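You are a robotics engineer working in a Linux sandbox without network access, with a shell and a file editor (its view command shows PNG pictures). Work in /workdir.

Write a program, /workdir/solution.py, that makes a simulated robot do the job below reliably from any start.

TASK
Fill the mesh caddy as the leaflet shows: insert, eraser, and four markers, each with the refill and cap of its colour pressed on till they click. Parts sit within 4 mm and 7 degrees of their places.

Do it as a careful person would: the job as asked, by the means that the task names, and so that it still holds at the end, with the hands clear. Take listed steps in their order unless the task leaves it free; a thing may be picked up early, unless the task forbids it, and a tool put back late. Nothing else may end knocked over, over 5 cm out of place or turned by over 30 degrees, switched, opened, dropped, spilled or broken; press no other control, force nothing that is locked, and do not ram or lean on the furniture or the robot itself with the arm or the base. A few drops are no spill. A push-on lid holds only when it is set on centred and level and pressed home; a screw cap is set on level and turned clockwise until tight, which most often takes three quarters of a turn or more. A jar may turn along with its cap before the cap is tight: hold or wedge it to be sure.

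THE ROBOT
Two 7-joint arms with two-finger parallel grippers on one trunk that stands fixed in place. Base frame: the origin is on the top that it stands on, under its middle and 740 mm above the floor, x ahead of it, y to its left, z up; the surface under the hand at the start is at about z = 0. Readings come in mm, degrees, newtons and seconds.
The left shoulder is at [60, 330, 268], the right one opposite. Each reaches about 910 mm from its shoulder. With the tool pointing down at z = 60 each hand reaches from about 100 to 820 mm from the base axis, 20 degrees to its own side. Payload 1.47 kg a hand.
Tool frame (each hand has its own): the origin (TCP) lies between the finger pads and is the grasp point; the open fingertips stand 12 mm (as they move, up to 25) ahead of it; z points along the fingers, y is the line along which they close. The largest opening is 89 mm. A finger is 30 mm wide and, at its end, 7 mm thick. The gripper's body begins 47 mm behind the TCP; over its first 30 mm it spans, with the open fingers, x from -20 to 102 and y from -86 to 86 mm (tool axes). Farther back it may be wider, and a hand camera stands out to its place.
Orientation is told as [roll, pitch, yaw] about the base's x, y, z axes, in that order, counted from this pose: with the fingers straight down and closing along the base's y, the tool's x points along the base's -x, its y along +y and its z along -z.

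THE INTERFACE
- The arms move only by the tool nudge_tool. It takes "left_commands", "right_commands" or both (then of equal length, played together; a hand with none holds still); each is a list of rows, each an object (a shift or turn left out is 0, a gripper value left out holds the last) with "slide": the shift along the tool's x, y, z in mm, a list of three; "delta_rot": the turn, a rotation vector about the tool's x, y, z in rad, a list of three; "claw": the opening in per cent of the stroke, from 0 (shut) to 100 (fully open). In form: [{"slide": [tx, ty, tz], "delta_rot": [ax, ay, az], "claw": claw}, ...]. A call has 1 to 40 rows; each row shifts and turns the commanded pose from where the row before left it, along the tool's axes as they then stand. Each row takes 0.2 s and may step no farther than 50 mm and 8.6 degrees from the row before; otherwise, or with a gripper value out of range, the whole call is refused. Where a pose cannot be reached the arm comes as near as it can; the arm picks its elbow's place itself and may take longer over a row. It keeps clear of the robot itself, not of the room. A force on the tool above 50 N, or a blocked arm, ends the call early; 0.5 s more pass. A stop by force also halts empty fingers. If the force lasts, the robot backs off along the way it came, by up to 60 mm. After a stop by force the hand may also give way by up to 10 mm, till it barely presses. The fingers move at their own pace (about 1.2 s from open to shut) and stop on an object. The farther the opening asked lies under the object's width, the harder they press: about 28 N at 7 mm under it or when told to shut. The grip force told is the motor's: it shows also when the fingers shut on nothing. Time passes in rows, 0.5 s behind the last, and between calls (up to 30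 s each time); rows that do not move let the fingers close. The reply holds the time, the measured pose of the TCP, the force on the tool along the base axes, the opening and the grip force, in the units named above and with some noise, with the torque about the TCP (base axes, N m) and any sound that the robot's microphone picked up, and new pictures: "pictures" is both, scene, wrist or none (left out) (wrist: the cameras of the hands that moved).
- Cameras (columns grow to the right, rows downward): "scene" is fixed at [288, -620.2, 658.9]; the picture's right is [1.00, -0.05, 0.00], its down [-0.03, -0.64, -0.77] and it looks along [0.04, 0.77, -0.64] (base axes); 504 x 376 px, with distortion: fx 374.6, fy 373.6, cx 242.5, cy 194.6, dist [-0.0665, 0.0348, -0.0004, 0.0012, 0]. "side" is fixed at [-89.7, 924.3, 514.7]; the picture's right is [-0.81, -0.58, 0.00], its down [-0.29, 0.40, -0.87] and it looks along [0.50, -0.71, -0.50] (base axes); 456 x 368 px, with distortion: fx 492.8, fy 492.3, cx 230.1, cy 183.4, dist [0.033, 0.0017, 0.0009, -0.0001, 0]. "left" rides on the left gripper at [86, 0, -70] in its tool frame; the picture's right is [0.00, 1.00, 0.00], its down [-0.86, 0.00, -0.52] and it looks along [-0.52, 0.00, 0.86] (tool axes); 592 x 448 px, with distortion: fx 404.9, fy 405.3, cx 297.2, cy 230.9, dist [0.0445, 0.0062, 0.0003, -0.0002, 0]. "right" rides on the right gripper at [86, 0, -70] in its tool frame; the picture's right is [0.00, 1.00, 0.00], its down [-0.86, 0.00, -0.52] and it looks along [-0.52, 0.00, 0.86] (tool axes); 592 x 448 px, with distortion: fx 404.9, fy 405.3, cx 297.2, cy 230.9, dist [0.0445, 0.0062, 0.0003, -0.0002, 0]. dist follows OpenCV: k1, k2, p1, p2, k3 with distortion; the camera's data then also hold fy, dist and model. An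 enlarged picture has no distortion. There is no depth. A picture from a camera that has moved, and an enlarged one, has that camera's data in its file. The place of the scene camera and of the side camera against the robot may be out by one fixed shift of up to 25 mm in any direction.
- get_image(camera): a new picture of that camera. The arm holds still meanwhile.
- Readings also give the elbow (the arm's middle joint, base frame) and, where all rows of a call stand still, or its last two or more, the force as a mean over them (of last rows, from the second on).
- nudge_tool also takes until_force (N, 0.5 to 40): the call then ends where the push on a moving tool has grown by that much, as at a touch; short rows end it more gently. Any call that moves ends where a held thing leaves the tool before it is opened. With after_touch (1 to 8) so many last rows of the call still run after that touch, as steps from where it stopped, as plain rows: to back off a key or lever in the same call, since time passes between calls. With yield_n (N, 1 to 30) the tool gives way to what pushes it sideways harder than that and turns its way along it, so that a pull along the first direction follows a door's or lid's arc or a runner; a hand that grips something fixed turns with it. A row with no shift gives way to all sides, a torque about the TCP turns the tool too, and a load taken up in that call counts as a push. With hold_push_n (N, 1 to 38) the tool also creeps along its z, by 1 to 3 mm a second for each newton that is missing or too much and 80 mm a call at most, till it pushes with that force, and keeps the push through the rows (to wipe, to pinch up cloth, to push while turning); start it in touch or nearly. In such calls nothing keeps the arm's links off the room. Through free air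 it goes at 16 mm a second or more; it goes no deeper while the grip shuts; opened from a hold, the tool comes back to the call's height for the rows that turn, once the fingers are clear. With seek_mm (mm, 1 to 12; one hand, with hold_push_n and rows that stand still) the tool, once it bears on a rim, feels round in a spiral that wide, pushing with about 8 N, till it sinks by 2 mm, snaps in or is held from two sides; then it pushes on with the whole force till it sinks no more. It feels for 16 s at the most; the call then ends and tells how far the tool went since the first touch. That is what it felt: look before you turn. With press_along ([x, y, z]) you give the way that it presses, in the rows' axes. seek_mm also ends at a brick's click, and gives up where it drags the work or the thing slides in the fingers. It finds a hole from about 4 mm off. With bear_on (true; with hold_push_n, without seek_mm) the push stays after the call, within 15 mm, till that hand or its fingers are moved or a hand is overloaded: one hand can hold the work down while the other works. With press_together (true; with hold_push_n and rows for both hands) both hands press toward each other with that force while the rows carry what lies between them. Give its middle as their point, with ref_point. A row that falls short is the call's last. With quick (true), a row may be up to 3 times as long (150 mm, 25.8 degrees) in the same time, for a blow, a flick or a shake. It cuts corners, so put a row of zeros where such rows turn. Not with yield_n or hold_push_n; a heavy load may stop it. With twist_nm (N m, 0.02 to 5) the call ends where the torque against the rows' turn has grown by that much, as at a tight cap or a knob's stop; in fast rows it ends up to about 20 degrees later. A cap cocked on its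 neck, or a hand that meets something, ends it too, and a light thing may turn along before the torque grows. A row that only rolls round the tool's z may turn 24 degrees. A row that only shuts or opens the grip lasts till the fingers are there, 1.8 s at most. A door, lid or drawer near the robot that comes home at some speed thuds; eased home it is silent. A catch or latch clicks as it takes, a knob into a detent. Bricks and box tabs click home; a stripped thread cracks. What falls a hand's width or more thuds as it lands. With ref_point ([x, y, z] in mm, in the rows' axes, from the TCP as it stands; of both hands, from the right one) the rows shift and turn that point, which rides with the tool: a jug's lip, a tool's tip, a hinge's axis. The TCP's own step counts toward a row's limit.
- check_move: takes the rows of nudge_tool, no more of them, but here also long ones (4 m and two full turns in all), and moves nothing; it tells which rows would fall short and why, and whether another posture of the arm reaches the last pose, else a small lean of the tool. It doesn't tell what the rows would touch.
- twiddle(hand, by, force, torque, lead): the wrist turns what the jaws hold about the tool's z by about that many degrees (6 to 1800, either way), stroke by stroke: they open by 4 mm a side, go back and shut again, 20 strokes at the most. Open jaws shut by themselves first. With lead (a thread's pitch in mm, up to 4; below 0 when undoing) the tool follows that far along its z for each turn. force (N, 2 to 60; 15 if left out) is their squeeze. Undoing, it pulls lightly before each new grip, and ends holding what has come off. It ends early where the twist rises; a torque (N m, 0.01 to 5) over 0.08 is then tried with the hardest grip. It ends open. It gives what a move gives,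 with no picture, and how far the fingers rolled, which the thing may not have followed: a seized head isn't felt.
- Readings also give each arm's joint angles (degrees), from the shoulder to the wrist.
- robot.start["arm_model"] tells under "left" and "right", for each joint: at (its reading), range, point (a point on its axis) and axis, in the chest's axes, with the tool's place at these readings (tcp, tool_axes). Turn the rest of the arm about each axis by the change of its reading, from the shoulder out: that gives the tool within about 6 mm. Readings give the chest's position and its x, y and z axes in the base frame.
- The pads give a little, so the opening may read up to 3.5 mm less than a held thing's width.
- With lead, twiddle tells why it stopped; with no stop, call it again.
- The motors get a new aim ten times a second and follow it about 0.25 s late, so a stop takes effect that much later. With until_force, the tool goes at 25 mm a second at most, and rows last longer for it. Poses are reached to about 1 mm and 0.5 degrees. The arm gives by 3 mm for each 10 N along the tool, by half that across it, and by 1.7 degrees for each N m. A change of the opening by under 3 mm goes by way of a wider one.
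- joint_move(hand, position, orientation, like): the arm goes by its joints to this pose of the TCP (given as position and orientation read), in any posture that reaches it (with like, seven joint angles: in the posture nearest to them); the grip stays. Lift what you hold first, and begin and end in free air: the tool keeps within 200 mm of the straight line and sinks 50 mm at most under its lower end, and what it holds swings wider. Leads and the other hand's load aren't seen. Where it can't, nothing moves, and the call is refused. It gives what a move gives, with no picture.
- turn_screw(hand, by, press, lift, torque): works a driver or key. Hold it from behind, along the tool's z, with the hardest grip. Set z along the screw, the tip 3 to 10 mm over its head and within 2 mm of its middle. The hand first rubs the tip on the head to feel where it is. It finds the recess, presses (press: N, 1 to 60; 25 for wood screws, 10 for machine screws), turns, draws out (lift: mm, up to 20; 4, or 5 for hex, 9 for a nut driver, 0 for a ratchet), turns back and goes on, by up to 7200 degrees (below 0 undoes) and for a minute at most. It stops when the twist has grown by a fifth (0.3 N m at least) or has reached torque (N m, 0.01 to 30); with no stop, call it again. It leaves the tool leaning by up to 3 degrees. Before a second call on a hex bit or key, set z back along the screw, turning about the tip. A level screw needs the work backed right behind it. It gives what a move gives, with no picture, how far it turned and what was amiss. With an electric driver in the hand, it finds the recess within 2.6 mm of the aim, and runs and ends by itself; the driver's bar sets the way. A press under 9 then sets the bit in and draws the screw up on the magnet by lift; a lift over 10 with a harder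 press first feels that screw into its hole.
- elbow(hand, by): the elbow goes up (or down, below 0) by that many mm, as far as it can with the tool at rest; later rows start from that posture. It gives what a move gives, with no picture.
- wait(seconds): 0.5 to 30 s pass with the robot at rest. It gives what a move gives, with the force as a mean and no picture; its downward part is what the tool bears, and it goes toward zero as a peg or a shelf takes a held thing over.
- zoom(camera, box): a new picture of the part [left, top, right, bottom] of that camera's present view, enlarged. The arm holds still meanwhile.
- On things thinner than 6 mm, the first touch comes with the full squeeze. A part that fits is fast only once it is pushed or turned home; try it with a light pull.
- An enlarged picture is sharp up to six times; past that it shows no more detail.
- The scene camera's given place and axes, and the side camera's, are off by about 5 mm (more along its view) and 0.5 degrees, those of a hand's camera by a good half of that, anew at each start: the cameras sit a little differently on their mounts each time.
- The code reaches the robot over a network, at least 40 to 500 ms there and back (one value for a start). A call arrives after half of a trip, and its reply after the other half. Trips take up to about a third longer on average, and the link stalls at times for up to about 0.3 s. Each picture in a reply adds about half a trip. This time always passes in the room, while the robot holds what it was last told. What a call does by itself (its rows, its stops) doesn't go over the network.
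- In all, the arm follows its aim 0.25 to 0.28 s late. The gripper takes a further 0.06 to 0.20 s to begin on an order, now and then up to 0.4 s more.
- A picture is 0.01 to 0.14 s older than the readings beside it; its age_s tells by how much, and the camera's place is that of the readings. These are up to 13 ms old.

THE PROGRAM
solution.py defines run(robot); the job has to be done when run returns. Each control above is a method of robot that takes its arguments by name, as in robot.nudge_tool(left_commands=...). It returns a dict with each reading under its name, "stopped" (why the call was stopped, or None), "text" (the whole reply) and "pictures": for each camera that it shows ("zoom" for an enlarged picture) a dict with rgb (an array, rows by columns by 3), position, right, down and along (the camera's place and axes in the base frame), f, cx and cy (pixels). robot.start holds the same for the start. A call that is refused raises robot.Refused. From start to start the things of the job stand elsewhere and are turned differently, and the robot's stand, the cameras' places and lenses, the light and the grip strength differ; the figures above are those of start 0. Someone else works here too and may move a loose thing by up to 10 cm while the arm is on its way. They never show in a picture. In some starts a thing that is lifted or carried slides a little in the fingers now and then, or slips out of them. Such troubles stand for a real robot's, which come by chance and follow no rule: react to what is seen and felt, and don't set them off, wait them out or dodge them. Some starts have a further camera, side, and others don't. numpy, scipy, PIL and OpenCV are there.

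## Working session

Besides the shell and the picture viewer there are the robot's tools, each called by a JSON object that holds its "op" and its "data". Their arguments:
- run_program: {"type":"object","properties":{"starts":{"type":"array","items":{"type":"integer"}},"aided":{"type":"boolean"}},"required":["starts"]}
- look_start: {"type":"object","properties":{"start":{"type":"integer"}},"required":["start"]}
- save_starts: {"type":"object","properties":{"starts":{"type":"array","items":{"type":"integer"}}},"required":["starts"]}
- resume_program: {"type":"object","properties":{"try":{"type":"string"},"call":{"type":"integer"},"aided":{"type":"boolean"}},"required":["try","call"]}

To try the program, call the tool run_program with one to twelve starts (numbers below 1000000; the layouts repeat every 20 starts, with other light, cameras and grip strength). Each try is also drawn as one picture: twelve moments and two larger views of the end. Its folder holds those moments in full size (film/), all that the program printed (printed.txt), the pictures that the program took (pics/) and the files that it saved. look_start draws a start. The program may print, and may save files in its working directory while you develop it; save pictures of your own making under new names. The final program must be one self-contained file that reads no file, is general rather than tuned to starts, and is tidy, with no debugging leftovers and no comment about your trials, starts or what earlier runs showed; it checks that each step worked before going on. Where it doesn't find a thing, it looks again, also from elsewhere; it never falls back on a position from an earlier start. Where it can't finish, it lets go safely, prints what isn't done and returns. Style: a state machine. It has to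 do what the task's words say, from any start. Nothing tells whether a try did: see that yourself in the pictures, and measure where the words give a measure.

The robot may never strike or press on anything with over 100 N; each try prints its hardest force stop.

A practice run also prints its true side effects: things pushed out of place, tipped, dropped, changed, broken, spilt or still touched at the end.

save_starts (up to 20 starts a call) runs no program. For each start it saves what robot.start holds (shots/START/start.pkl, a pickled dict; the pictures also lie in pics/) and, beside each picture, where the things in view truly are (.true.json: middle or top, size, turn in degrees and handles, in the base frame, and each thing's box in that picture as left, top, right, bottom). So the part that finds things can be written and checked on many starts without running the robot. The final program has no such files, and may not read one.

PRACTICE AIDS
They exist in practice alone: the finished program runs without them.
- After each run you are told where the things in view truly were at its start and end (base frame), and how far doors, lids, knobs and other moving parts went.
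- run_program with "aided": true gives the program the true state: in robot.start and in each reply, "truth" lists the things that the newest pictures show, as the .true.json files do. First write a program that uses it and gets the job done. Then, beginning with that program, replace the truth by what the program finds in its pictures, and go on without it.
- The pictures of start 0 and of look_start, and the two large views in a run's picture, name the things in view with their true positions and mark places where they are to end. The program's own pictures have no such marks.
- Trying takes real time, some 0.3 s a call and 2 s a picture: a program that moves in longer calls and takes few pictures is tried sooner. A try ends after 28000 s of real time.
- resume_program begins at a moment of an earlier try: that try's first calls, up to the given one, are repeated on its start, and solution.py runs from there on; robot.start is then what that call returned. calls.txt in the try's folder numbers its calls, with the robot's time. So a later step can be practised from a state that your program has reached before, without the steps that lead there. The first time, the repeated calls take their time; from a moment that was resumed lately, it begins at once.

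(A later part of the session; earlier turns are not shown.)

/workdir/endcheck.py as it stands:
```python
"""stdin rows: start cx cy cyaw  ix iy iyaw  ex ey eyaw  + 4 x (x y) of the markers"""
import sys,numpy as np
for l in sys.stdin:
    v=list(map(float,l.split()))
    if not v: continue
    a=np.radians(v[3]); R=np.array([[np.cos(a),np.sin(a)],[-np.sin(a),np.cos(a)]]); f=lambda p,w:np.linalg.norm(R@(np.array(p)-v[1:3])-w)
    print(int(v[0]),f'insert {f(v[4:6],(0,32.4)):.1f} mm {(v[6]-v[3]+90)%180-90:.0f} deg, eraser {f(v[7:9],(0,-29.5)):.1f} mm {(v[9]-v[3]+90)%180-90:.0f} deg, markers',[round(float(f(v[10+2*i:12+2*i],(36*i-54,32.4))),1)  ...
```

{"op": "run_program", "data": {"starts": [37000,38004,39006,40011,41014,42015,43017,44018,45001,46002,47012,48016], "aided": false}}

```text
start 37000: the program ran to its end; ended at 1396 s after 777 calls; force stops 0; side effects: none; picture: runs/036_start37000/film.png
truly, at the start (base frame, mm): mesh caddy middle [378.0, 79.0, 22.0], turned 40.0 degrees; pen insert middle [274.0, -200.0, 26.0], turned 177.0 degrees; board eraser middle [377.0, 556.0, 16.0], turned 22.0 degrees; black marker barrel middle [359.0, 315.0, 10.0], turned 103.0 degrees; red marker barrel middle [303.0, 459.0, 10.0], turned 106.0 degrees; blue marker barrel middle [294.0, 234.0, 10.0], turned 67.0 degrees; green marker barrel middle [266.0, 378.0, 10.0], turned 87.0 degrees; black refill middle [451.0, -144.0, 51.0], turned -85.0 degrees; black pen cap middle [222.0, 140.0, 23.0], turned 90.0 degrees; red refill middle [444.0, -60.0, 51.0], turned -85.0 degrees; red pen cap middle [237.0, 68.0, 23.0], turned -52.0 degrees; blue refill middle [455.0, -186.0, 51.0], turned -85.0 degrees; blue pen cap middle [388.0, -273.0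, 23.0], turned -37.0 degrees; green refill middle [448.0, -102.0, 51.0], turned -85.0 degrees; green pen cap middle [126.0, 34.0, 23.0], turned -62.0 degrees; refill rack middle [449.0, -123.0, 18.0], turned -85.0 degrees
truly, at the end (base frame, mm): mesh caddy middle [380.0, 80.0, 22.0], turned 40.0 degrees; pen insert middle [357.0, 104.0, 30.0], turned -140.0 degrees; board eraser middle [397.0, 60.0, 20.0], turned -140.0 degrees; black marker barrel middle [316.0, 70.0, 52.0], turned 88.0 degrees; red marker barrel middle [344.0, 93.0, 52.0], turned 87.0 degrees; blue marker barrel middle [370.0, 116.0, 52.0], turned 111.0 degrees; green marker barrel middle [398.0, 140.0, 52.0], turned 146.0 degrees; black refill middle [316.0, 70.0, 80.0], turned -49.0 degrees; black pen cap middle [316.0, 70.0, 112.0], turned 71.0 degrees; red refill middle [344.0, 93.0, 80.0], turned -62.0 degrees; red pen cap middle [344.0, 93.0, 112.0], turned -130.0 degrees; blue refill middle [370.0, 116.0, 80.0], turned -159.0 degrees; blue pen cap middle [370.0, 116.0, 112.0], turned -26.0 degrees; green refill middle [398.0, 140.0, 80.0], turned 40.0 degrees; green pen cap middle [398.0, 140.0, 112.0], turned -37.0 degrees
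The caddy is filled.

start 38004: the program ran to its end; ended at 1279 s after 757 calls; force stops 0; side effects: none; picture: runs/036_start38004/film.png
truly, at the start (base frame, mm): mesh caddy middle [270.0, 8.0, 22.0], turned 82.0 degrees; pen insert middle [467.0, -136.0, 26.0], turned 89.0 degrees; board eraser middle [486.0, 26.0, 16.0], turned 127.0 degrees; black marker barrel middle [346.0, 202.0, 10.0], turned 90.0 degrees; red marker barrel middle [417.0, 377.0, 10.0], turned 68.0 degrees; blue marker barrel middle [357.0, 148.0, 10.0], turned 90.0 degrees; green marker barrel middle [351.0, 268.0, 10.0], turned 72.0 degrees; black refill middle [349.0, -229.0, 51.0], turned -93.0 degrees; black pen cap middle [109.0, -133.0, 23.0], turned -28.0 degrees; red refill middle [354.0, -145.0, 51.0], turned -93.0 degrees; red pen cap middle [274.0, -280.0, 23.0], turned -83.0 degrees; blue refill middle [347.0, -271.0, 51.0], turned -93.0 degrees; blue pen cap middle [322.0, -441.0, 23.0], turned -79.0 degrees; green refill middle [351.0, -187.0, 51.0], turned -93.0 degrees; green pen cap middle [280.0, -323.0, 23.0], turned 88.0 degrees; leaflet middle [657.0, 77.0, 133.0], turned -89.0 degrees
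truly, at the end (base frame, mm): mesh caddy middle [270.0, 8.0, 22.0], turned 82.0 degrees; pen insert middle [238.0, 12.0, 30.0], turned 83.0 degrees; board eraser middle [299.0, 4.0, 20.0], turned 82.0 degrees; black marker barrel middle [230.0, -41.0, 52.0], turned -172.0 degrees; red marker barrel middle [235.0, -5.0, 52.0], turned -112.0 degrees; blue marker barrel middle [241.0, 30.0, 52.0], turned -129.0 degrees; green marker barrel middle [244.0, 65.0, 52.0], turned -114.0 degrees; black refill middle [230.0, -41.0, 80.0], turned -53.0 degrees; black pen cap middle [230.0, -41.0, 112.0], turned -11.0 degrees; red refill middle [235.0, -5.0, 80.0], turned -70.0 degrees; red pen cap middle [235.0, -5.0, 112.0], turned -15.0 degrees; blue refill middle [241.0, 30.0, 80.0], turned -98.0 degrees; blue pen cap middle [241.0, 30.0, 112.0], turned 9.0 degrees; green refill middle [244.0, 65.0, 80.0], turned -99.0 degrees; green pen cap middle [244.0, 65.0, 112.0], turned -173.0 degrees
The caddy is filled.

start 39006: the program ran to its end; ended at 1110 s after 705 calls; force stops 0; side effects: none; picture: runs/036_start39006/film.png
truly, at the start (base frame, mm): mesh caddy middle [382.0, -21.0, 22.0], turned -78.0 degrees; pen insert middle [447.0, -259.0, 26.0], turned -86.0 degrees; board eraser middle [511.0, 240.0, 16.0], turned 61.0 degrees; black marker barrel middle [265.0, 220.0, 10.0], turned 101.0 degrees; red marker barrel middle [287.0, 361.0, 10.0], turned 113.0 degrees; blue marker barrel middle [216.0, 116.0, 10.0], turned 75.0 degrees; green marker barrel middle [325.0, 288.0, 10.0], turned 75.0 degrees; black refill middle [350.0, -266.0, 51.0], turned -90.0 degrees; black pen cap middle [167.0, -296.0, 23.0], turned 107.0 degrees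; red refill middle [350.0, -182.0, 51.0], turned -90.0 degrees; red pen cap middle [178.0, -224.0, 23.0], turned 118.0 degrees; blue refill middle [350.0, -308.0, 51.0], turned -90.0 degrees; blue pen cap middle [285.0, -273.0, 23.0], turned 56.0 degrees; green refill middle [350.0, -224.0, 51.0], turned -90.0 degrees; green pen cap middle [440.0, -142.0, 23.0], turned -16.0 degrees; refill rack middle [350.0, -245.0, 18.0], turned -90.0 degrees
truly, at the end (base frame, mm): mesh caddy middle [382.0, -21.0, 22.0], turned -78.0 degrees; pen insert middle [413.0, -15.0, 30.0], turned -78.0 degrees; board eraser middle [355.0, -26.0, 20.0], turned -78.0 degrees; black marker barrel middle [402.0, 39.0, 52.0], turned -91.0 degrees; red marker barrel middle [409.0, 3.0, 52.0], turned -93.0 degrees; blue marker barrel middle [416.0, -33.0, 52.0], turned -51.0 degrees; green marker barrel middle [425.0, -67.0, 52.0], turned -93.0 degrees; black refill middle [402.0, 39.0, 80.0], turned -79.0 degrees; black pen cap middle [402.0, 39.0, 112.0], turned 178.0 degrees; red refill middle [409.0, 3.0, 80.0], turned -77.0 degrees; red pen cap middle [409.0, 3.0, 112.0], turned -17.0 degrees; blue refill middle [416.0, -33.0, 80.0], turned -51.0 degrees; blue pen cap middle [416.0, -33.0, 112.0], turned -23.0 degrees; green refill middle [425.0, -67.0, 80.0], turned -79.0 degrees; green pen cap middle [425.0, -67.0, 112.0], turned -19.0 degrees
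The caddy is filled.

start 40011: the program ran to its end; ended at 1290 s after 810 calls; force stops 0; side effects: none; picture: runs/036_start40011/film.png
truly, at the start (base frame, mm): mesh caddy middle [352.0, -66.0, 22.0], turned 166.0 degrees; pen insert middle [439.0, -271.0, 26.0], turned 59.0 degrees; board eraser middle [134.0, 68.0, 16.0], turned -145.0 degrees; black marker barrel middle [275.0, 106.0, 10.0], turned 84.0 degrees; red marker barrel middle [257.0, 243.0, 10.0], turned 103.0 degrees; blue marker barrel middle [433.0, 69.0, 10.0], turned 77.0 degrees; green marker barrel middle [389.0, 168.0, 10.0], turned 106.0 degrees; black refill middle [326.0, -303.0, 51.0], turned -91.0 degrees; black pen cap middle [235.0, -392.0, 23.0], turned -147.0 degrees; red refill middle [327.0, -219.0, 51.0], turned -91.0 degrees; red pen cap middle [112.0, -420.0, 23.0], turned 45.0 degrees; blue refill middle [326.0, -345.0, 51.0], turned -91.0 degrees; blue pen cap middle [420.0, -498.0, 23.0], turned -44.0 degrees; green refill middle [326.0, -261.0, 51.0], turned -91.0 degrees; green pen cap middle [196.0, -111.0, 23.0], turned 55.0 degrees; leaflet middle [640.0, -65.0, 133.0], turned -95.0 degrees
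truly, at the end (base frame, mm): mesh caddy middle [350.0, -66.0, 22.0], turned 166.0 degrees; pen insert middle [343.0, -99.0, 30.0], turned -14.0 degrees; board eraser middle [357.0, -38.0, 20.0], turned 166.0 degrees; black marker barrel middle [396.0, -112.0, 52.0], turned 31.0 degrees; red marker barrel middle [360.0, -102.0, 52.0], turned 14.0 degrees; blue marker barrel middle [325.0, -93.0, 52.0], turned 1.0 degrees; green marker barrel middle [290.0, -84.0, 52.0], turned 15.0 degrees; black refill middle [396.0, -112.0, 80.0], turned -15.0 degrees; black pen cap middle [396.0, -112.0, 112.0], turned -14.0 degrees; red refill middle [360.0, -102.0, 80.0], turned -16.0 degrees; red pen cap middle [360.0, -102.0, 112.0], turned -88.0 degrees; blue refill middle [325.0, -93.0, 80.0], turned -105.0 degrees; blue pen cap middle [325.0, -93.0, 112.0], turned 65.0 degrees; green refill middle [290.0, -84.0, 80.0], turned -119.0 degrees; green pen cap middle [290.0, -84.0, 112.0], turned 160.0 degrees
Setback: a move of the right hand ended early.
Setback: the black cap is not in the black barrel.
The caddy is filled.

start 41014: the program ran to its end; ended at 1328 s after 762 calls; force stops 0; side effects: none; picture: runs/036_start41014/film.png
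truly, at the start (base frame, mm): mesh caddy middle [363.0, 37.0, 22.0], turned 106.0 degrees; pen insert middle [371.0, -191.0, 26.0], turned 10.0 degrees; board eraser middle [424.0, 380.0, 16.0], turned -123.0 degrees; black marker barrel middle [400.0, 180.0, 10.0], turned 99.0 degrees; red marker barrel middle [234.0, 405.0, 10.0], turned 87.0 degrees; blue marker barrel middle [270.0, 250.0, 10.0], turned 73.0 degrees; green marker barrel middle [300.0, 321.0, 10.0], turned 107.0 degrees; black refill middle [219.0, -88.0, 51.0], turned -87.0 degrees; black pen cap middle [230.0, -373.0, 23.0], turned 159.0 degrees; red refill middle [214.0, -5.0, 51.0], turned -87.0 degrees; red pen cap middle [271.0, 174.0, 23.0], turned 4.0 degrees; blue refill middle [221.0, -130.0, 51.0], turned -87.0 degrees; blue pen cap middle [256.0, -305.0, 23.0], turned 42.0 degrees; green refill middle [217.0, -47.0, 51.0], turned -87.0 degrees; green pen cap middle [75.0, -167.0, 23.0], turned -69.0 degrees; leaflet middle [595.0, 122.0, 133.0], turned -89.0 degrees
truly, at the end (base frame, mm): mesh caddy middle [363.0, 36.0, 22.0], turned 106.0 degrees; pen insert middle [331.0, 27.0, 30.0], turned 106.0 degrees; board eraser middle [391.0, 43.0, 20.0], turned -74.0 degrees; black marker barrel middle [347.0, -24.0, 52.0], turned 91.0 degrees; red marker barrel middle [336.0, 11.0, 52.0], turned -90.0 degrees; blue marker barrel middle [326.0, 44.0, 52.0], turned -75.0 degrees; green marker barrel middle [317.0, 80.0, 52.0], turned -103.0 degrees; black refill middle [347.0, -24.0, 80.0], turned -89.0 degrees; black pen cap middle [347.0, -24.0, 112.0], turned 101.0 degrees; red refill middle [336.0, 11.0, 80.0], turned -100.0 degrees; red pen cap middle [336.0, 11.0, 112.0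], turned -55.0 degrees; blue refill middle [326.0, 44.0, 80.0], turned -75.0 degrees; blue pen cap middle [326.0, 44.0, 112.0], turned -48.0 degrees; green refill middle [317.0, 80.0, 80.0], turned -75.0 degrees; green pen cap middle [317.0, 80.0, 112.0], turned -46.0 degrees
Setback: the green cap is not where it was.
The caddy is filled.

start 42015: the program ran to its end; ended at 1063 s after 674 calls; force stops 0; side effects: none; picture: runs/036_start42015/film.png
truly, at the start (base frame, mm): mesh caddy middle [325.0, -1.0, 22.0], turned 147.0 degrees; pen insert middle [407.0, -221.0, 26.0], turned 77.0 degrees; board eraser middle [288.0, 428.0, 16.0], turned 152.0 degrees; black marker barrel middle [461.0, 255.0, 10.0], turned 135.0 degrees; red marker barrel middle [332.0, 336.0, 10.0], turned 72.0 degrees; blue marker barrel middle [346.0, 170.0, 10.0], turned 112.0 degrees; green marker barrel middle [225.0, 167.0, 10.0], turned 94.0 degrees; black refill middle [288.0, -271.0, 51.0], turned -97.0 degrees; black pen cap middle [545.0, -305.0, 23.0], turned -5.0 degrees; red refill middle [298.0, -187.0, 51.0], turned -97.0 degrees; red pen cap middle [99.0, -87.0, 23.0], turned -162.0 degrees; blue refill middle [283.0, -312.0, 51.0], turned -97.0 degrees; blue pen cap middle [477.0, -213.0, 23.0], turned -88.0 degrees; green refill middle [293.0, -229.0, 51.0], turned -97.0 degrees; green pen cap middle [154.0, -237.0, 23.0], turned 32.0 degrees; refill rack middle [290.0, -250.0, 18.0], turned -97.0 degrees
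truly, at the end (base frame, mm): mesh caddy middle [325.0, -1.0, 22.0], turned 147.0 degrees; pen insert middle [307.0, -29.0, 30.0], turned 148.0 degrees; board eraser middle [340.0, 23.0, 20.0], turned 147.0 degrees; black marker barrel middle [352.0, -58.0, 52.0], turned -138.0 degrees; red marker barrel middle [323.0, -38.0, 52.0], turned 23.0 degrees; blue marker barrel middle [292.0, -18.0, 52.0], turned 43.0 degrees; green marker barrel middle [261.0, 1.0, 52.0], turned -18.0 degrees; black refill middle [352.0, -58.0, 80.0], turned -32.0 degrees; black pen cap middle [352.0, -58.0, 112.0], turned -21.0 degrees; red refill middle [323.0, -38.0, 80.0], turned -44.0 degrees; red pen cap middle [323.0, -38.0, 112.0], turned -166.0 degrees; blue refill middle [292.0, -18.0, 80.0], turned 43.0 degrees; blue pen cap middle [292.0, -18.0, 112.0], turned -62.0 degrees; green refill middle [261.0, 1.0, 80.0], turned 13.0 degrees; green pen cap middle [261.0, 1.0, 112.0], turned 122.0 degrees
The caddy is filled.

start 43017: the program ran to its end; ended at 1164 s after 708 calls; force stops 0; side effects: none; picture: runs/036_start43017/film.png
truly, at the start (base frame, mm): mesh caddy middle [378.0, 35.0, 22.0], turned -86.0 degrees; pen insert middle [233.0, -284.0, 26.0], turned -37.0 degrees; board eraser middle [203.0, 166.0, 16.0], turned -111.0 degrees; black marker barrel middle [437.0, 222.0, 10.0], turned 133.0 degrees; red marker barrel middle [311.0, 366.0, 10.0], turned 62.0 degrees; blue marker barrel middle [312.0, 157.0, 10.0], turned 90.0 degrees; green marker barrel middle [314.0, 231.0, 10.0], turned 83.0 degrees; black refill middle [378.0, -278.0, 51.0], turned -71.0 degrees; black pen cap middle [478.0, -69.0, 23.0], turned 62.0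 degrees; red refill middle [351.0, -198.0, 51.0], turned -71.0 degrees; red pen cap middle [202.0, -179.0, 23.0], turned -40.0 degrees; blue refill middle [392.0, -318.0, 51.0], turned -71.0 degrees; blue pen cap middle [261.0, -26.0, 23.0], turned -12.0 degrees; green refill middle [365.0, -238.0, 51.0], turned -71.0 degrees; green pen cap middle [372.0, -93.0, 23.0], turned -24.0 degrees; leaflet middle [644.0, 55.0, 133.0], turned -89.0 degrees
truly, at the end (base frame, mm): mesh caddy middle [378.0, 35.0, 22.0], turned -86.0 degrees; pen insert middle [410.0, 37.0, 30.0], turned 94.0 degrees; board eraser middle [351.0, 34.0, 20.0], turned -86.0 degrees; black marker barrel middle [405.0, 90.0, 52.0], turned -101.0 degrees; red marker barrel middle [408.0, 55.0, 52.0], turned -100.0 degrees; blue marker barrel middle [411.0, 18.0, 52.0], turned -103.0 degrees; green marker barrel middle [413.0, -17.0, 52.0], turned 65.0 degrees; black refill middle [405.0, 90.0, 80.0], turned -85.0 degrees; black pen cap middle [405.0, 90.0, 112.0], turned -156.0 degrees; red refill middle [408.0, 55.0, 80.0], turned -80.0 degrees; red pen cap middle [408.0, 55.0, 112.0], turned -170.0 degrees; blue refill middle [411.0, 18.0, 80.0], turned -27.0 degrees; blue pen cap middle [411.0, 18.0, 112.0], turned -157.0 degrees; green refill middle [413.0, -17.0, 80.0], turned -39.0 degrees; green pen cap middle [413.0, -17.0, 112.0], turned -62.0 degrees
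The caddy is filled.

start 44018: the program ran to its end; ended at 1178 s after 721 calls; force stops 0; side effects: none; picture: runs/036_start44018/film.png
truly, at the start (base frame, mm): mesh caddy middle [390.0, 5.0, 22.0], turned -92.0 degrees; pen insert middle [464.0, -257.0, 26.0], turned -97.0 degrees; board eraser middle [449.0, 336.0, 16.0], turned -93.0 degrees; black marker barrel middle [305.0, 218.0, 10.0], turned 104.0 degrees; red marker barrel middle [291.0, 333.0, 10.0], turned 103.0 degrees; blue marker barrel middle [425.0, 165.0, 10.0], turned 66.0 degrees; green marker barrel middle [260.0, 278.0, 10.0], turned 89.0 degrees; black refill middle [328.0, -235.0, 51.0], turned -74.0 degrees; black pen cap middle [213.0, -370.0, 23.0], turned -52.0 degrees; red refill middle [304.0, -154.0, 51.0], turned -74.0 degrees; red pen cap middle [267.0, 20.0, 23.0], turned 73.0 degrees; blue refill middle [340.0, -275.0, 51.0], turned -74.0 degrees; blue pen cap middle [217.0, 29.0, 23.0], turned 170.0 degrees; green refill middle [316.0, -195.0, 51.0], turned -74.0 degrees; green pen cap middle [418.0, -122.0, 23.0], turned 174.0 degrees; leaflet middle [636.0, -46.0, 133.0], turned -89.0 degrees
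truly, at the end (base frame, mm): mesh caddy middle [390.0, 5.0, 22.0], turned -92.0 degrees; pen insert middle [422.0, 3.0, 30.0], turned -92.0 degrees; board eraser middle [359.0, 6.0, 20.0], turned 87.0 degrees; black marker barrel middle [424.0, 58.0, 52.0], turned -107.0 degrees; red marker barrel middle [423.0, 21.0, 52.0], turned -106.0 degrees; blue marker barrel middle [422.0, -15.0, 52.0], turned -47.0 degrees; green marker barrel middle [421.0, -50.0, 52.0], turned 27.0 degrees; black refill middle [424.0, 58.0, 80.0], turned -92.0 degrees; black pen cap middle [424.0, 58.0, 112.0], turned 67.0 degrees; red refill middle [423.0, 21.0, 80.0], turned -90.0 degrees; red pen cap middle [423.0, 21.0, 112.0], turned -67.0 degrees; blue refill middle [422.0, -15.0, 80.0], turned -46.0 degrees; blue pen cap middle [422.0, -15.0, 112.0], turned 63.0 degrees; green refill middle [421.0, -50.0, 80.0], turned -63.0 degrees; green pen cap middle [421.0, -50.0, 112.0], turned 143.0 degrees
The caddy is filled.

start 45001: the program ran to its end; ended at 1203 s after 758 calls; force stops 0; side effects: none; picture: runs/036_start45001/film.png
truly, at the start (base frame, mm): mesh caddy middle [361.0, -16.0, 22.0], turned 44.0 degrees; pen insert middle [375.0, -240.0, 26.0], turned 77.0 degrees; board eraser middle [171.0, 399.0, 16.0], turned -180.0 degrees; black marker barrel middle [265.0, 211.0, 10.0], turned 101.0 degrees; red marker barrel middle [324.0, 338.0, 10.0], turned 113.0 degrees; blue marker barrel middle [208.0, 139.0, 10.0], turned 89.0 degrees; green marker barrel middle [398.0, 188.0, 10.0], turned 88.0 degrees; black refill middle [259.0, -274.0, 51.0], turned -82.0 degrees; black pen cap middle [193.0, -274.0, 23.0], turned -93.0 degrees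; red refill middle [247.0, -191.0, 51.0], turned -82.0 degrees; red pen cap middle [77.0, -197.0, 23.0], turned 76.0 degrees; blue refill middle [265.0, -315.0, 51.0], turned -82.0 degrees; blue pen cap middle [171.0, 13.0, 23.0], turned 94.0 degrees; green refill middle [253.0, -232.0, 51.0], turned -82.0 degrees; green pen cap middle [389.0, -444.0, 23.0], turned -116.0 degrees; index card box middle [585.0, -440.0, 45.0], turned -95.0 degrees
truly, at the end (base frame, mm): mesh caddy middle [361.0, -17.0, 22.0], turned 44.0 degrees; pen insert middle [338.0, 6.0, 30.0], turned 45.0 degrees; board eraser middle [379.0, -36.0, 20.0], turned 44.0 degrees; black marker barrel middle [301.0, -31.0, 52.0], turned -151.0 degrees; red marker barrel middle [325.0, -6.0, 52.0], turned -132.0 degrees; blue marker barrel middle [352.0, 19.0, 52.0], turned -121.0 degrees; green marker barrel middle [375.0, 44.0, 52.0], turned -91.0 degrees; black refill middle [301.0, -31.0, 80.0], turned -46.0 degrees; black pen cap middle [301.0, -31.0, 112.0], turned 73.0 degrees; red refill middle [325.0, -6.0, 80.0], turned -66.0 degrees; red pen cap middle [325.0, -6.0, 112.0], turned 62.0 degrees; blue refill middle [352.0, 19.0, 80.0], turned -30.0 degrees; blue pen cap middle [352.0, 19.0, 112.0], turned 79.0 degrees; green refill middle [375.0, 44.0, 80.0], turned -120.0 degrees; green pen cap middle [375.0, 44.0, 112.0], turned -29.0 degrees
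The caddy is filled.

start 46002: the program ran to its end; ended at 1211 s after 755 calls; force stops 0; side effects: none; picture: runs/036_start46002/film.png
truly, at the start (base frame, mm): mesh caddy middle [327.0, -63.0, 22.0], turned 105.0 degrees; pen insert middle [429.0, -271.0, 26.0], turned -86.0 degrees; board eraser middle [452.0, 212.0, 16.0], turned 138.0 degrees; black marker barrel middle [285.0, 154.0, 10.0], turned 89.0 degrees; red marker barrel middle [336.0, 327.0, 10.0], turned 112.0 degrees; blue marker barrel middle [280.0, 94.0, 10.0], turned 110.0 degrees; green marker barrel middle [297.0, 244.0, 10.0], turned 102.0 degrees; black refill middle [341.0, -279.0, 51.0], turned -84.0 degrees; black pen cap middle [172.0, -325.0, 11.0], turned 74.0 degrees; red refill middle [332.0, -195.0, 51.0], turned -84.0 degrees; red pen cap middle [426.0, -455.0, 23.0], turned -133.0 degrees; blue refill middle [345.0, -320.0, 51.0], turned -84.0 degrees; blue pen cap middle [201.0, -261.0, 23.0], turned 118.0 degrees; green refill middle [337.0, -237.0, 51.0], turned -84.0 degrees; green pen cap middle [135.0, -88.0, 23.0], turned -128.0 degrees; refill rack middle [339.0, -258.0, 18.0], turned -84.0 degrees
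truly, at the end (base frame, mm): mesh caddy middle [327.0, -63.0, 22.0], turned 105.0 degrees; pen insert middle [295.0, -71.0, 30.0], turned -75.0 degrees; board eraser middle [354.0, -55.0, 20.0], turned 105.0 degrees; black marker barrel middle [309.0, -123.0, 52.0], turned -136.0 degrees; red marker barrel middle [300.0, -88.0, 52.0], turned -100.0 degrees; blue marker barrel middle [290.0, -52.0, 52.0], turned -106.0 degrees; green marker barrel middle [281.0, -18.0, 52.0], turned -105.0 degrees; black refill middle [309.0, -123.0, 80.0], turned -46.0 degrees; black pen cap middle [309.0, -123.0, 112.0], turned 150.0 degrees; red refill middle [300.0, -88.0, 80.0], turned -67.0 degrees; red pen cap middle [300.0, -88.0, 112.0], turned -127.0 degrees; blue refill middle [290.0, -52.0, 80.0], turned -76.0 degrees; blue pen cap middle [290.0, -52.0, 112.0], turned 12.0 degrees; green refill middle [281.0, -18.0, 80.0], turned -75.0 degrees; green pen cap middle [281.0, -18.0, 112.0], turned -173.0 degrees
Setback: the right arm finds no way to the work.
The caddy is filled.

start 47012: the program ran to its end; ended at 1059 s after 677 calls; force stops 0; side effects: none; picture: runs/036_start47012/film.png
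truly, at the start (base frame, mm): mesh caddy middle [355.0, 30.0, 22.0], turned -152.0 degrees; pen insert middle [75.0, -155.0, 26.0], turned -91.0 degrees; board eraser middle [370.0, 426.0, 16.0], turned -6.0 degrees; black marker barrel middle [332.0, 208.0, 10.0], turned 98.0 degrees; red marker barrel middle [239.0, 339.0, 10.0], turned 112.0 degrees; blue marker barrel middle [371.0, 159.0, 10.0], turned 88.0 degrees; green marker barrel middle [451.0, 288.0, 10.0], turned 90.0 degrees; black refill middle [269.0, -229.0, 51.0], turned -88.0 degrees; black pen cap middle [443.0, -126.0, 23.0], turned 18.0 degrees; red refill middle [266.0, -145.0, 51.0], turned -88.0 degrees; red pen cap middle [394.0, -124.0, 23.0], turned -89.0 degrees; blue refill middle [271.0, -271.0, 51.0], turned -88.0 degrees; blue pen cap middle [161.0, 144.0, 23.0], turned -31.0 degrees; green refill middle [268.0, -187.0, 51.0], turned -88.0 degrees; green pen cap middle [190.0, -265.0, 23.0], turned -131.0 degrees; leaflet middle [614.0, -11.0, 133.0], turned -90.0 degrees
truly, at the end (base frame, mm): mesh caddy middle [355.0, 30.0, 22.0], turned -152.0 degrees; pen insert middle [369.0, 1.0, 30.0], turned -152.0 degrees; board eraser middle [343.0, 57.0, 20.0], turned 28.0 degrees; black marker barrel middle [418.0, 26.0, 52.0], turned 71.0 degrees; red marker barrel middle [386.0, 9.0, 52.0], turned 43.0 degrees; blue marker barrel middle [355.0, -8.0, 52.0], turned 42.0 degrees; green marker barrel middle [320.0, -24.0, 52.0], turned 28.0 degrees; black refill middle [418.0, 26.0, 80.0], turned 12.0 degrees; black pen cap middle [418.0, 26.0, 112.0], turned -15.0 degrees; red refill middle [386.0, 9.0, 80.0], turned -150.0 degrees; red pen cap middle [386.0, 9.0, 112.0],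 turned -90.0 degrees; blue refill middle [355.0, -8.0, 80.0], turned -78.0 degrees; blue pen cap middle [355.0, -8.0, 112.0], turned -3.0 degrees; green refill middle [320.0, -24.0, 80.0], turned -93.0 degrees; green pen cap middle [320.0, -24.0, 112.0], turned 28.0 degrees
The caddy is filled.

start 48016: the program ran to its end; ended at 1382 s after 734 calls; force stops 0; side effects: none; picture: runs/036_start48016/film.png
truly, at the start (base frame, mm): mesh caddy middle [151.0, -139.0, 22.0], turned -147.0 degrees; pen insert middle [387.0, -363.0, 26.0], turned -73.0 degrees; board eraser middle [383.0, -189.0, 16.0], turned 142.0 degrees; black marker barrel middle [308.0, 60.0, 10.0], turned 106.0 degrees; red marker barrel middle [330.0, 194.0, 10.0], turned 84.0 degrees; blue marker barrel middle [348.0, -27.0, 10.0], turned 84.0 degrees; green marker barrel middle [165.0, 15.0, 10.0], turned 94.0 degrees; black refill middle [255.0, -386.0, 51.0], turned -75.0 degrees; black pen cap middle [65.0, -442.0, 23.0], turned -73.0 degrees; red refill middle [233.0, -304.0, 51.0], turned -75.0 degrees; red pen cap middle [330.0, -98.0, 23.0], turned 139.0 degrees; blue refill middle [266.0, -426.0, 51.0], turned -75.0 degrees; blue pen cap middle [174.0, -362.0, 23.0], turned 27.0 degrees; green refill middle [244.0, -345.0, 51.0], turned -75.0 degrees; green pen cap middle [446.0, -543.0, 23.0], turned -62.0 degrees; leaflet middle [584.0, -187.0, 133.0], turned -93.0 degrees
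truly, at the end (base frame, mm): mesh caddy middle [151.0, -139.0, 22.0], turned -147.0 degrees; pen insert middle [168.0, -168.0, 30.0], turned 32.0 degrees; board eraser middle [135.0, -116.0, 20.0], turned 33.0 degrees; black marker barrel middle [214.0, -139.0, 52.0], turned -146.0 degrees; red marker barrel middle [183.0, -158.0, 52.0], turned -163.0 degrees; blue marker barrel middle [153.0, -177.0, 52.0], turned -101.0 degrees; green marker barrel middle [123.0, -197.0, 52.0], turned -178.0 degrees; black refill middle [214.0, -139.0, 80.0], turned 18.0 degrees; black pen cap middle [214.0, -139.0, 112.0], turned 51.0 degrees; red refill middle [183.0, -158.0, 80.0], turned -72.0 degrees; red pen cap middle [183.0, -158.0, 112.0], turned 125.0 degrees; blue refill middle [153.0, -177.0, 80.0], turned -11.0 degrees; blue pen cap middle [153.0, -177.0, 112.0], turned 75.0 degrees; green refill middle [123.0, -197.0, 80.0], turned -27.0 degrees; green pen cap middle [123.0, -197.0, 112.0], turned 77.0 degrees
The caddy is filled.
```

```bash
cd /workdir && cmp solution.py cand_036.py && cmp solution.py runs/036_start37000/solution.py && cp solution.py good_036.py && echo "solution.py is the file that ran"
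python3 endcheck.py <<'E'
37000 380 80 40 357 104 -140 397 60 -140 316 70 344 93 370 116 398 140
38004 270 8 82 238 12 83 299 4 82 230 -41 235 -5 241 30 244 65
39006 382 -21 -78 413 -15 -78 355 -26 -78 402 39 409 3 416 -33 425 -67
40011 350 -66 166 343 -99 -14 357 -38 166 396 -112 360 -102 325 -93 290 -84
41014 363 36 106 331 27 106 391 43 -74 347 -24 336 11 326 44 317 80
42015 325 -1 147 307 -29 148 340 23 147 352 -58 323 -38 292 -18 261 1
43017 378 35 -86 410 37 94 351 34 -86 405 90 408 55 411 18 413 -17
44018 390 5 -92 422 3 -92 359 6 87 424 58 423 21 422 -15 421 -50
45001 361 -17 44 338 6 45 379 -36 44 301 -31 325 -6 352 19 375 44
46002 327 -63 105 295 -71 -75 354 -55 105 309 -123 300 -88 290 -52 281 -18
47012 355 30 -152 369 1 -152 343 57 28 418 26 386 9 355 -8 320 -24
48016 151 -139 -147 168 -168 32 135 -116 33 214 -139 183 -158 153 -177 123 -197
E
for d in runs/036_start*; do echo "$d: $(tr '\n' '|' < $d/printed.txt)"; done; ls runs/036_start40011 runs/036_start40011/film; ls runs/036_start40011/pics | wc -l; cut -d' ' -f4- runs/036_start40011/calls.txt | sort | uniq -c | sort -rn | head
```

```text
solution.py is the file that ran
37000 insert 2.3 mm 0 deg, eraser 3.3 mm 0 deg, markers [1.8, 1.4, 3.0, 2.6]
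38004 insert 0.5 mm 1 deg, eraser 0.2 mm 0 deg, markers [0.4, 0.5, 0.7, 1.7]
39006 insert 1.0 mm 0 deg, eraser 2.2 mm 0 deg, markers [0.6, 1.0, 1.8, 0.1]
40011 insert 1.8 mm 0 deg, eraser 0.6 mm 0 deg, markers [2.1, 0.4, 0.3, 0.4]
41014 insert 0.9 mm 0 deg, eraser 1.2 mm 0 deg, markers [0.9, 1.5, 1.0, 1.0]
42015 insert 0.9 mm 1 deg, eraser 1.3 mm 0 deg, markers [0.8, 0.6, 0.5, 1.1]
43017 insert 0.4 mm 0 deg, eraser 2.6 mm 0 deg, markers [1.9, 1.1, 1.4, 1.2]
44018 insert 0.9 mm 0 deg, eraser 1.5 mm -1 deg, markers [0.3, 0.9, 0.9, 0.5]
45001 insert 0.6 mm 1 deg, eraser 3.3 mm 0 deg, markers [1.4, 0.6, 0.6, 2.3]
46002 insert 0.8 mm 0 deg, eraser 1.5 mm 0 deg, markers [0.9, 0.9, 2.3, 1.4]
47012 insert 1.3 mm 0 deg, eraser 2.1 mm 0 deg, markers [0.8, 0.8, 1.2, 2.5]
48016 insert 1.9 mm -1 deg, eraser 1.7 mm 0 deg, markers [2.2, 1.8, 1.2, 1.5]
runs/036_start37000: The caddy is filled.|
runs/036_start38004: The caddy is filled.|
runs/036_start39006: The caddy is filled.|
runs/036_start40011: Setback: a move of the right hand ended early.|Setback: the black cap is not in the black barrel.|The caddy is filled.|
runs/036_start41014: Setback: the green cap is not where it was.|The caddy is filled.|
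runs/036_start42015: The caddy is filled.|
runs/036_start43017: The caddy is filled.|
runs/036_start44018: The caddy is filled.|
runs/036_start45001: The caddy is filled.|
runs/036_start46002: Setback: the right arm finds no way to the work.|The caddy is filled.|
runs/036_start47012: The caddy is filled.|
runs/036_start48016: The caddy is filled.|
runs/036_start40011:
calls.txt
film
film.png
pics
printed.txt
solution.py

runs/036_start40011/film:
00_0s.png
01_48s.png
02_95s.png
03_140s.png
04_194s.png
05_306s.png
06_430s.png
07_662s.png
08_777s.png
09_914s.png
10_1131s.png
11_1290s.png
272
    400 nudge_tool
    132 zoom
    132 wait
    105 joint_move
     41 check_move
```

View /workdir/runs/036_start40011/film.png

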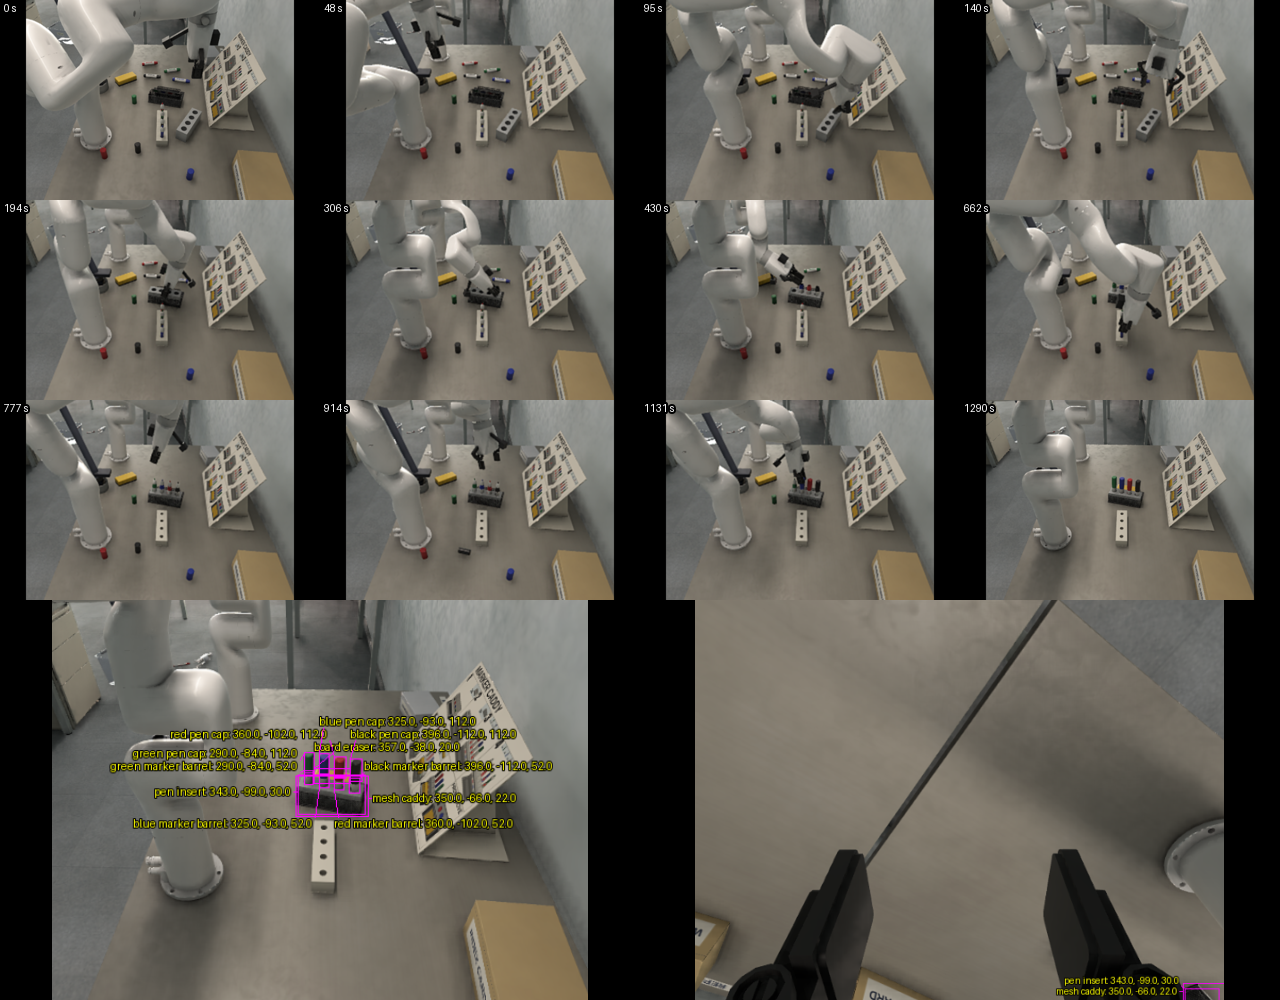

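```bash
cd /workdir && python3 - <<'E'
import glob,cv2,numpy as np
ims=[]
for d in sorted(glob.glob('runs/036_start*')):
    im=cv2.resize(cv2.imread(sorted(glob.glob(d+'/film/11_*'))[0]),(440,330),interpolation=cv2.INTER_AREA)
    cv2.putText(im,d.split('start')[1],(6,22),0,.7,(0,255,255),2); ims.append(im)
cv2.imwrite('v/end036.png',np.vstack([np.hstack(ims[i:i+4]) for i in range(0,12,4)]))
E
cmp solution.py good_036.py && python3 -m py_compile solution.py && echo final ok; grep -nE "#.*(start [0-9]|run [0-9]|trial run|earlier run|debug|TODO)" solution.py | head
```

```text
final ok
```

View /workdir/v/end036.png

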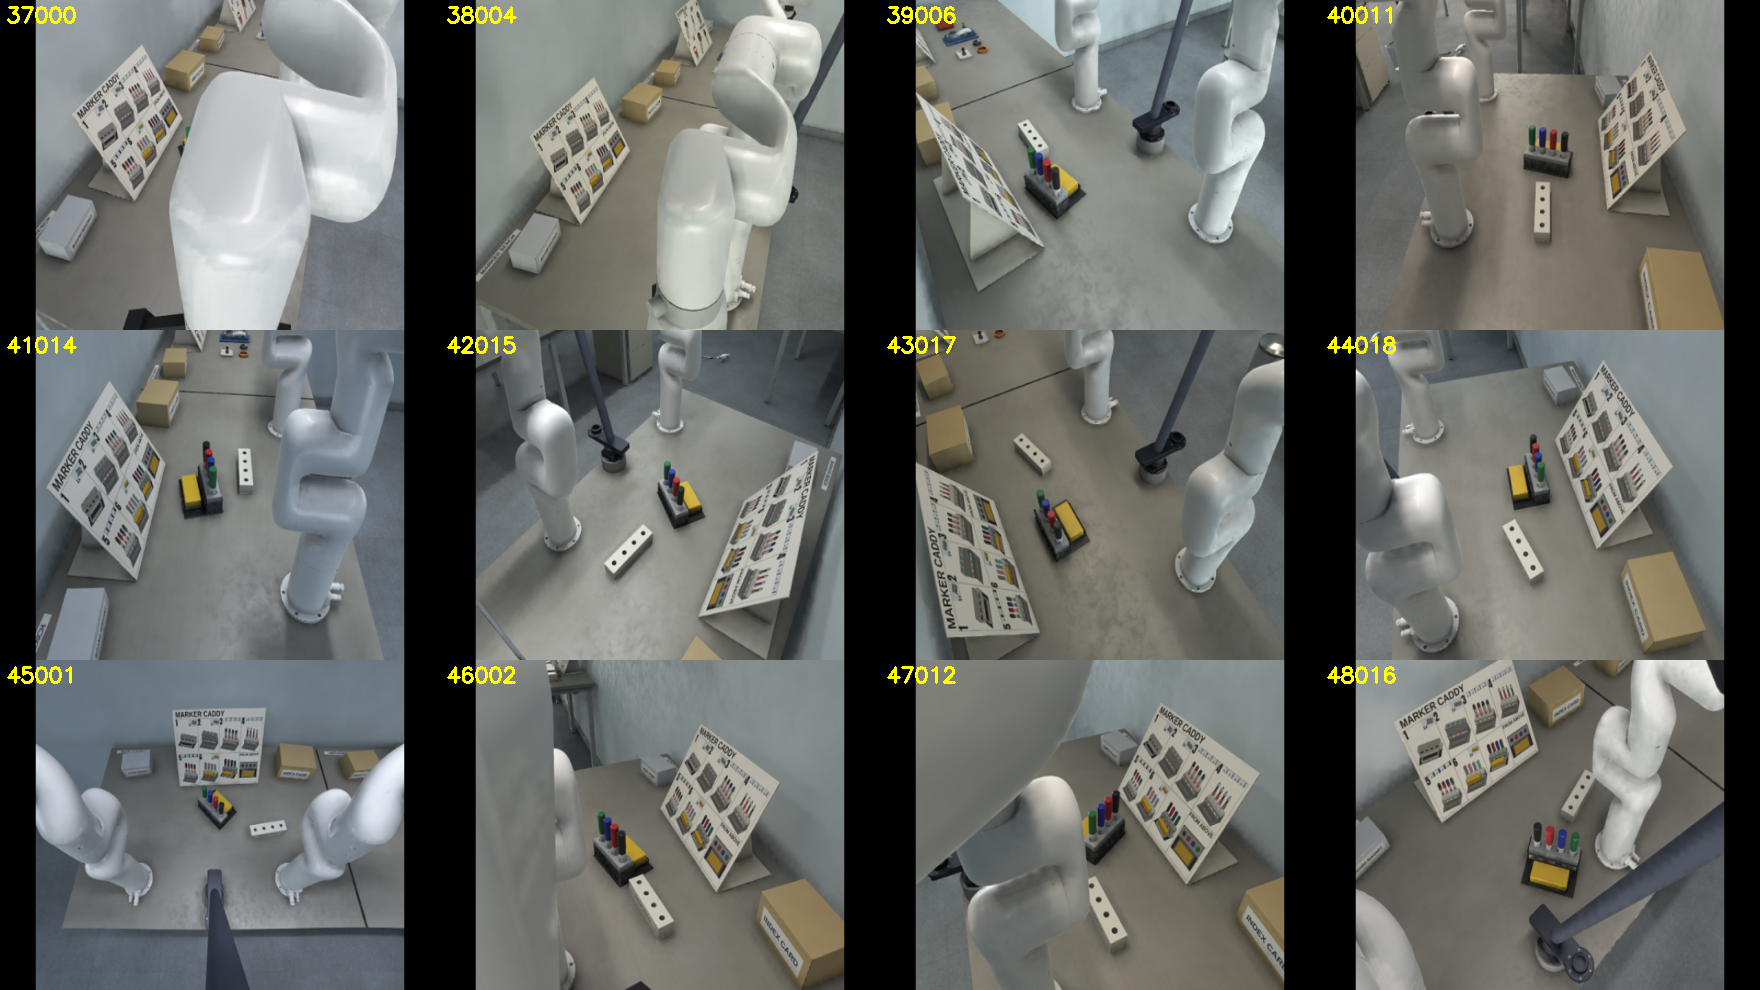

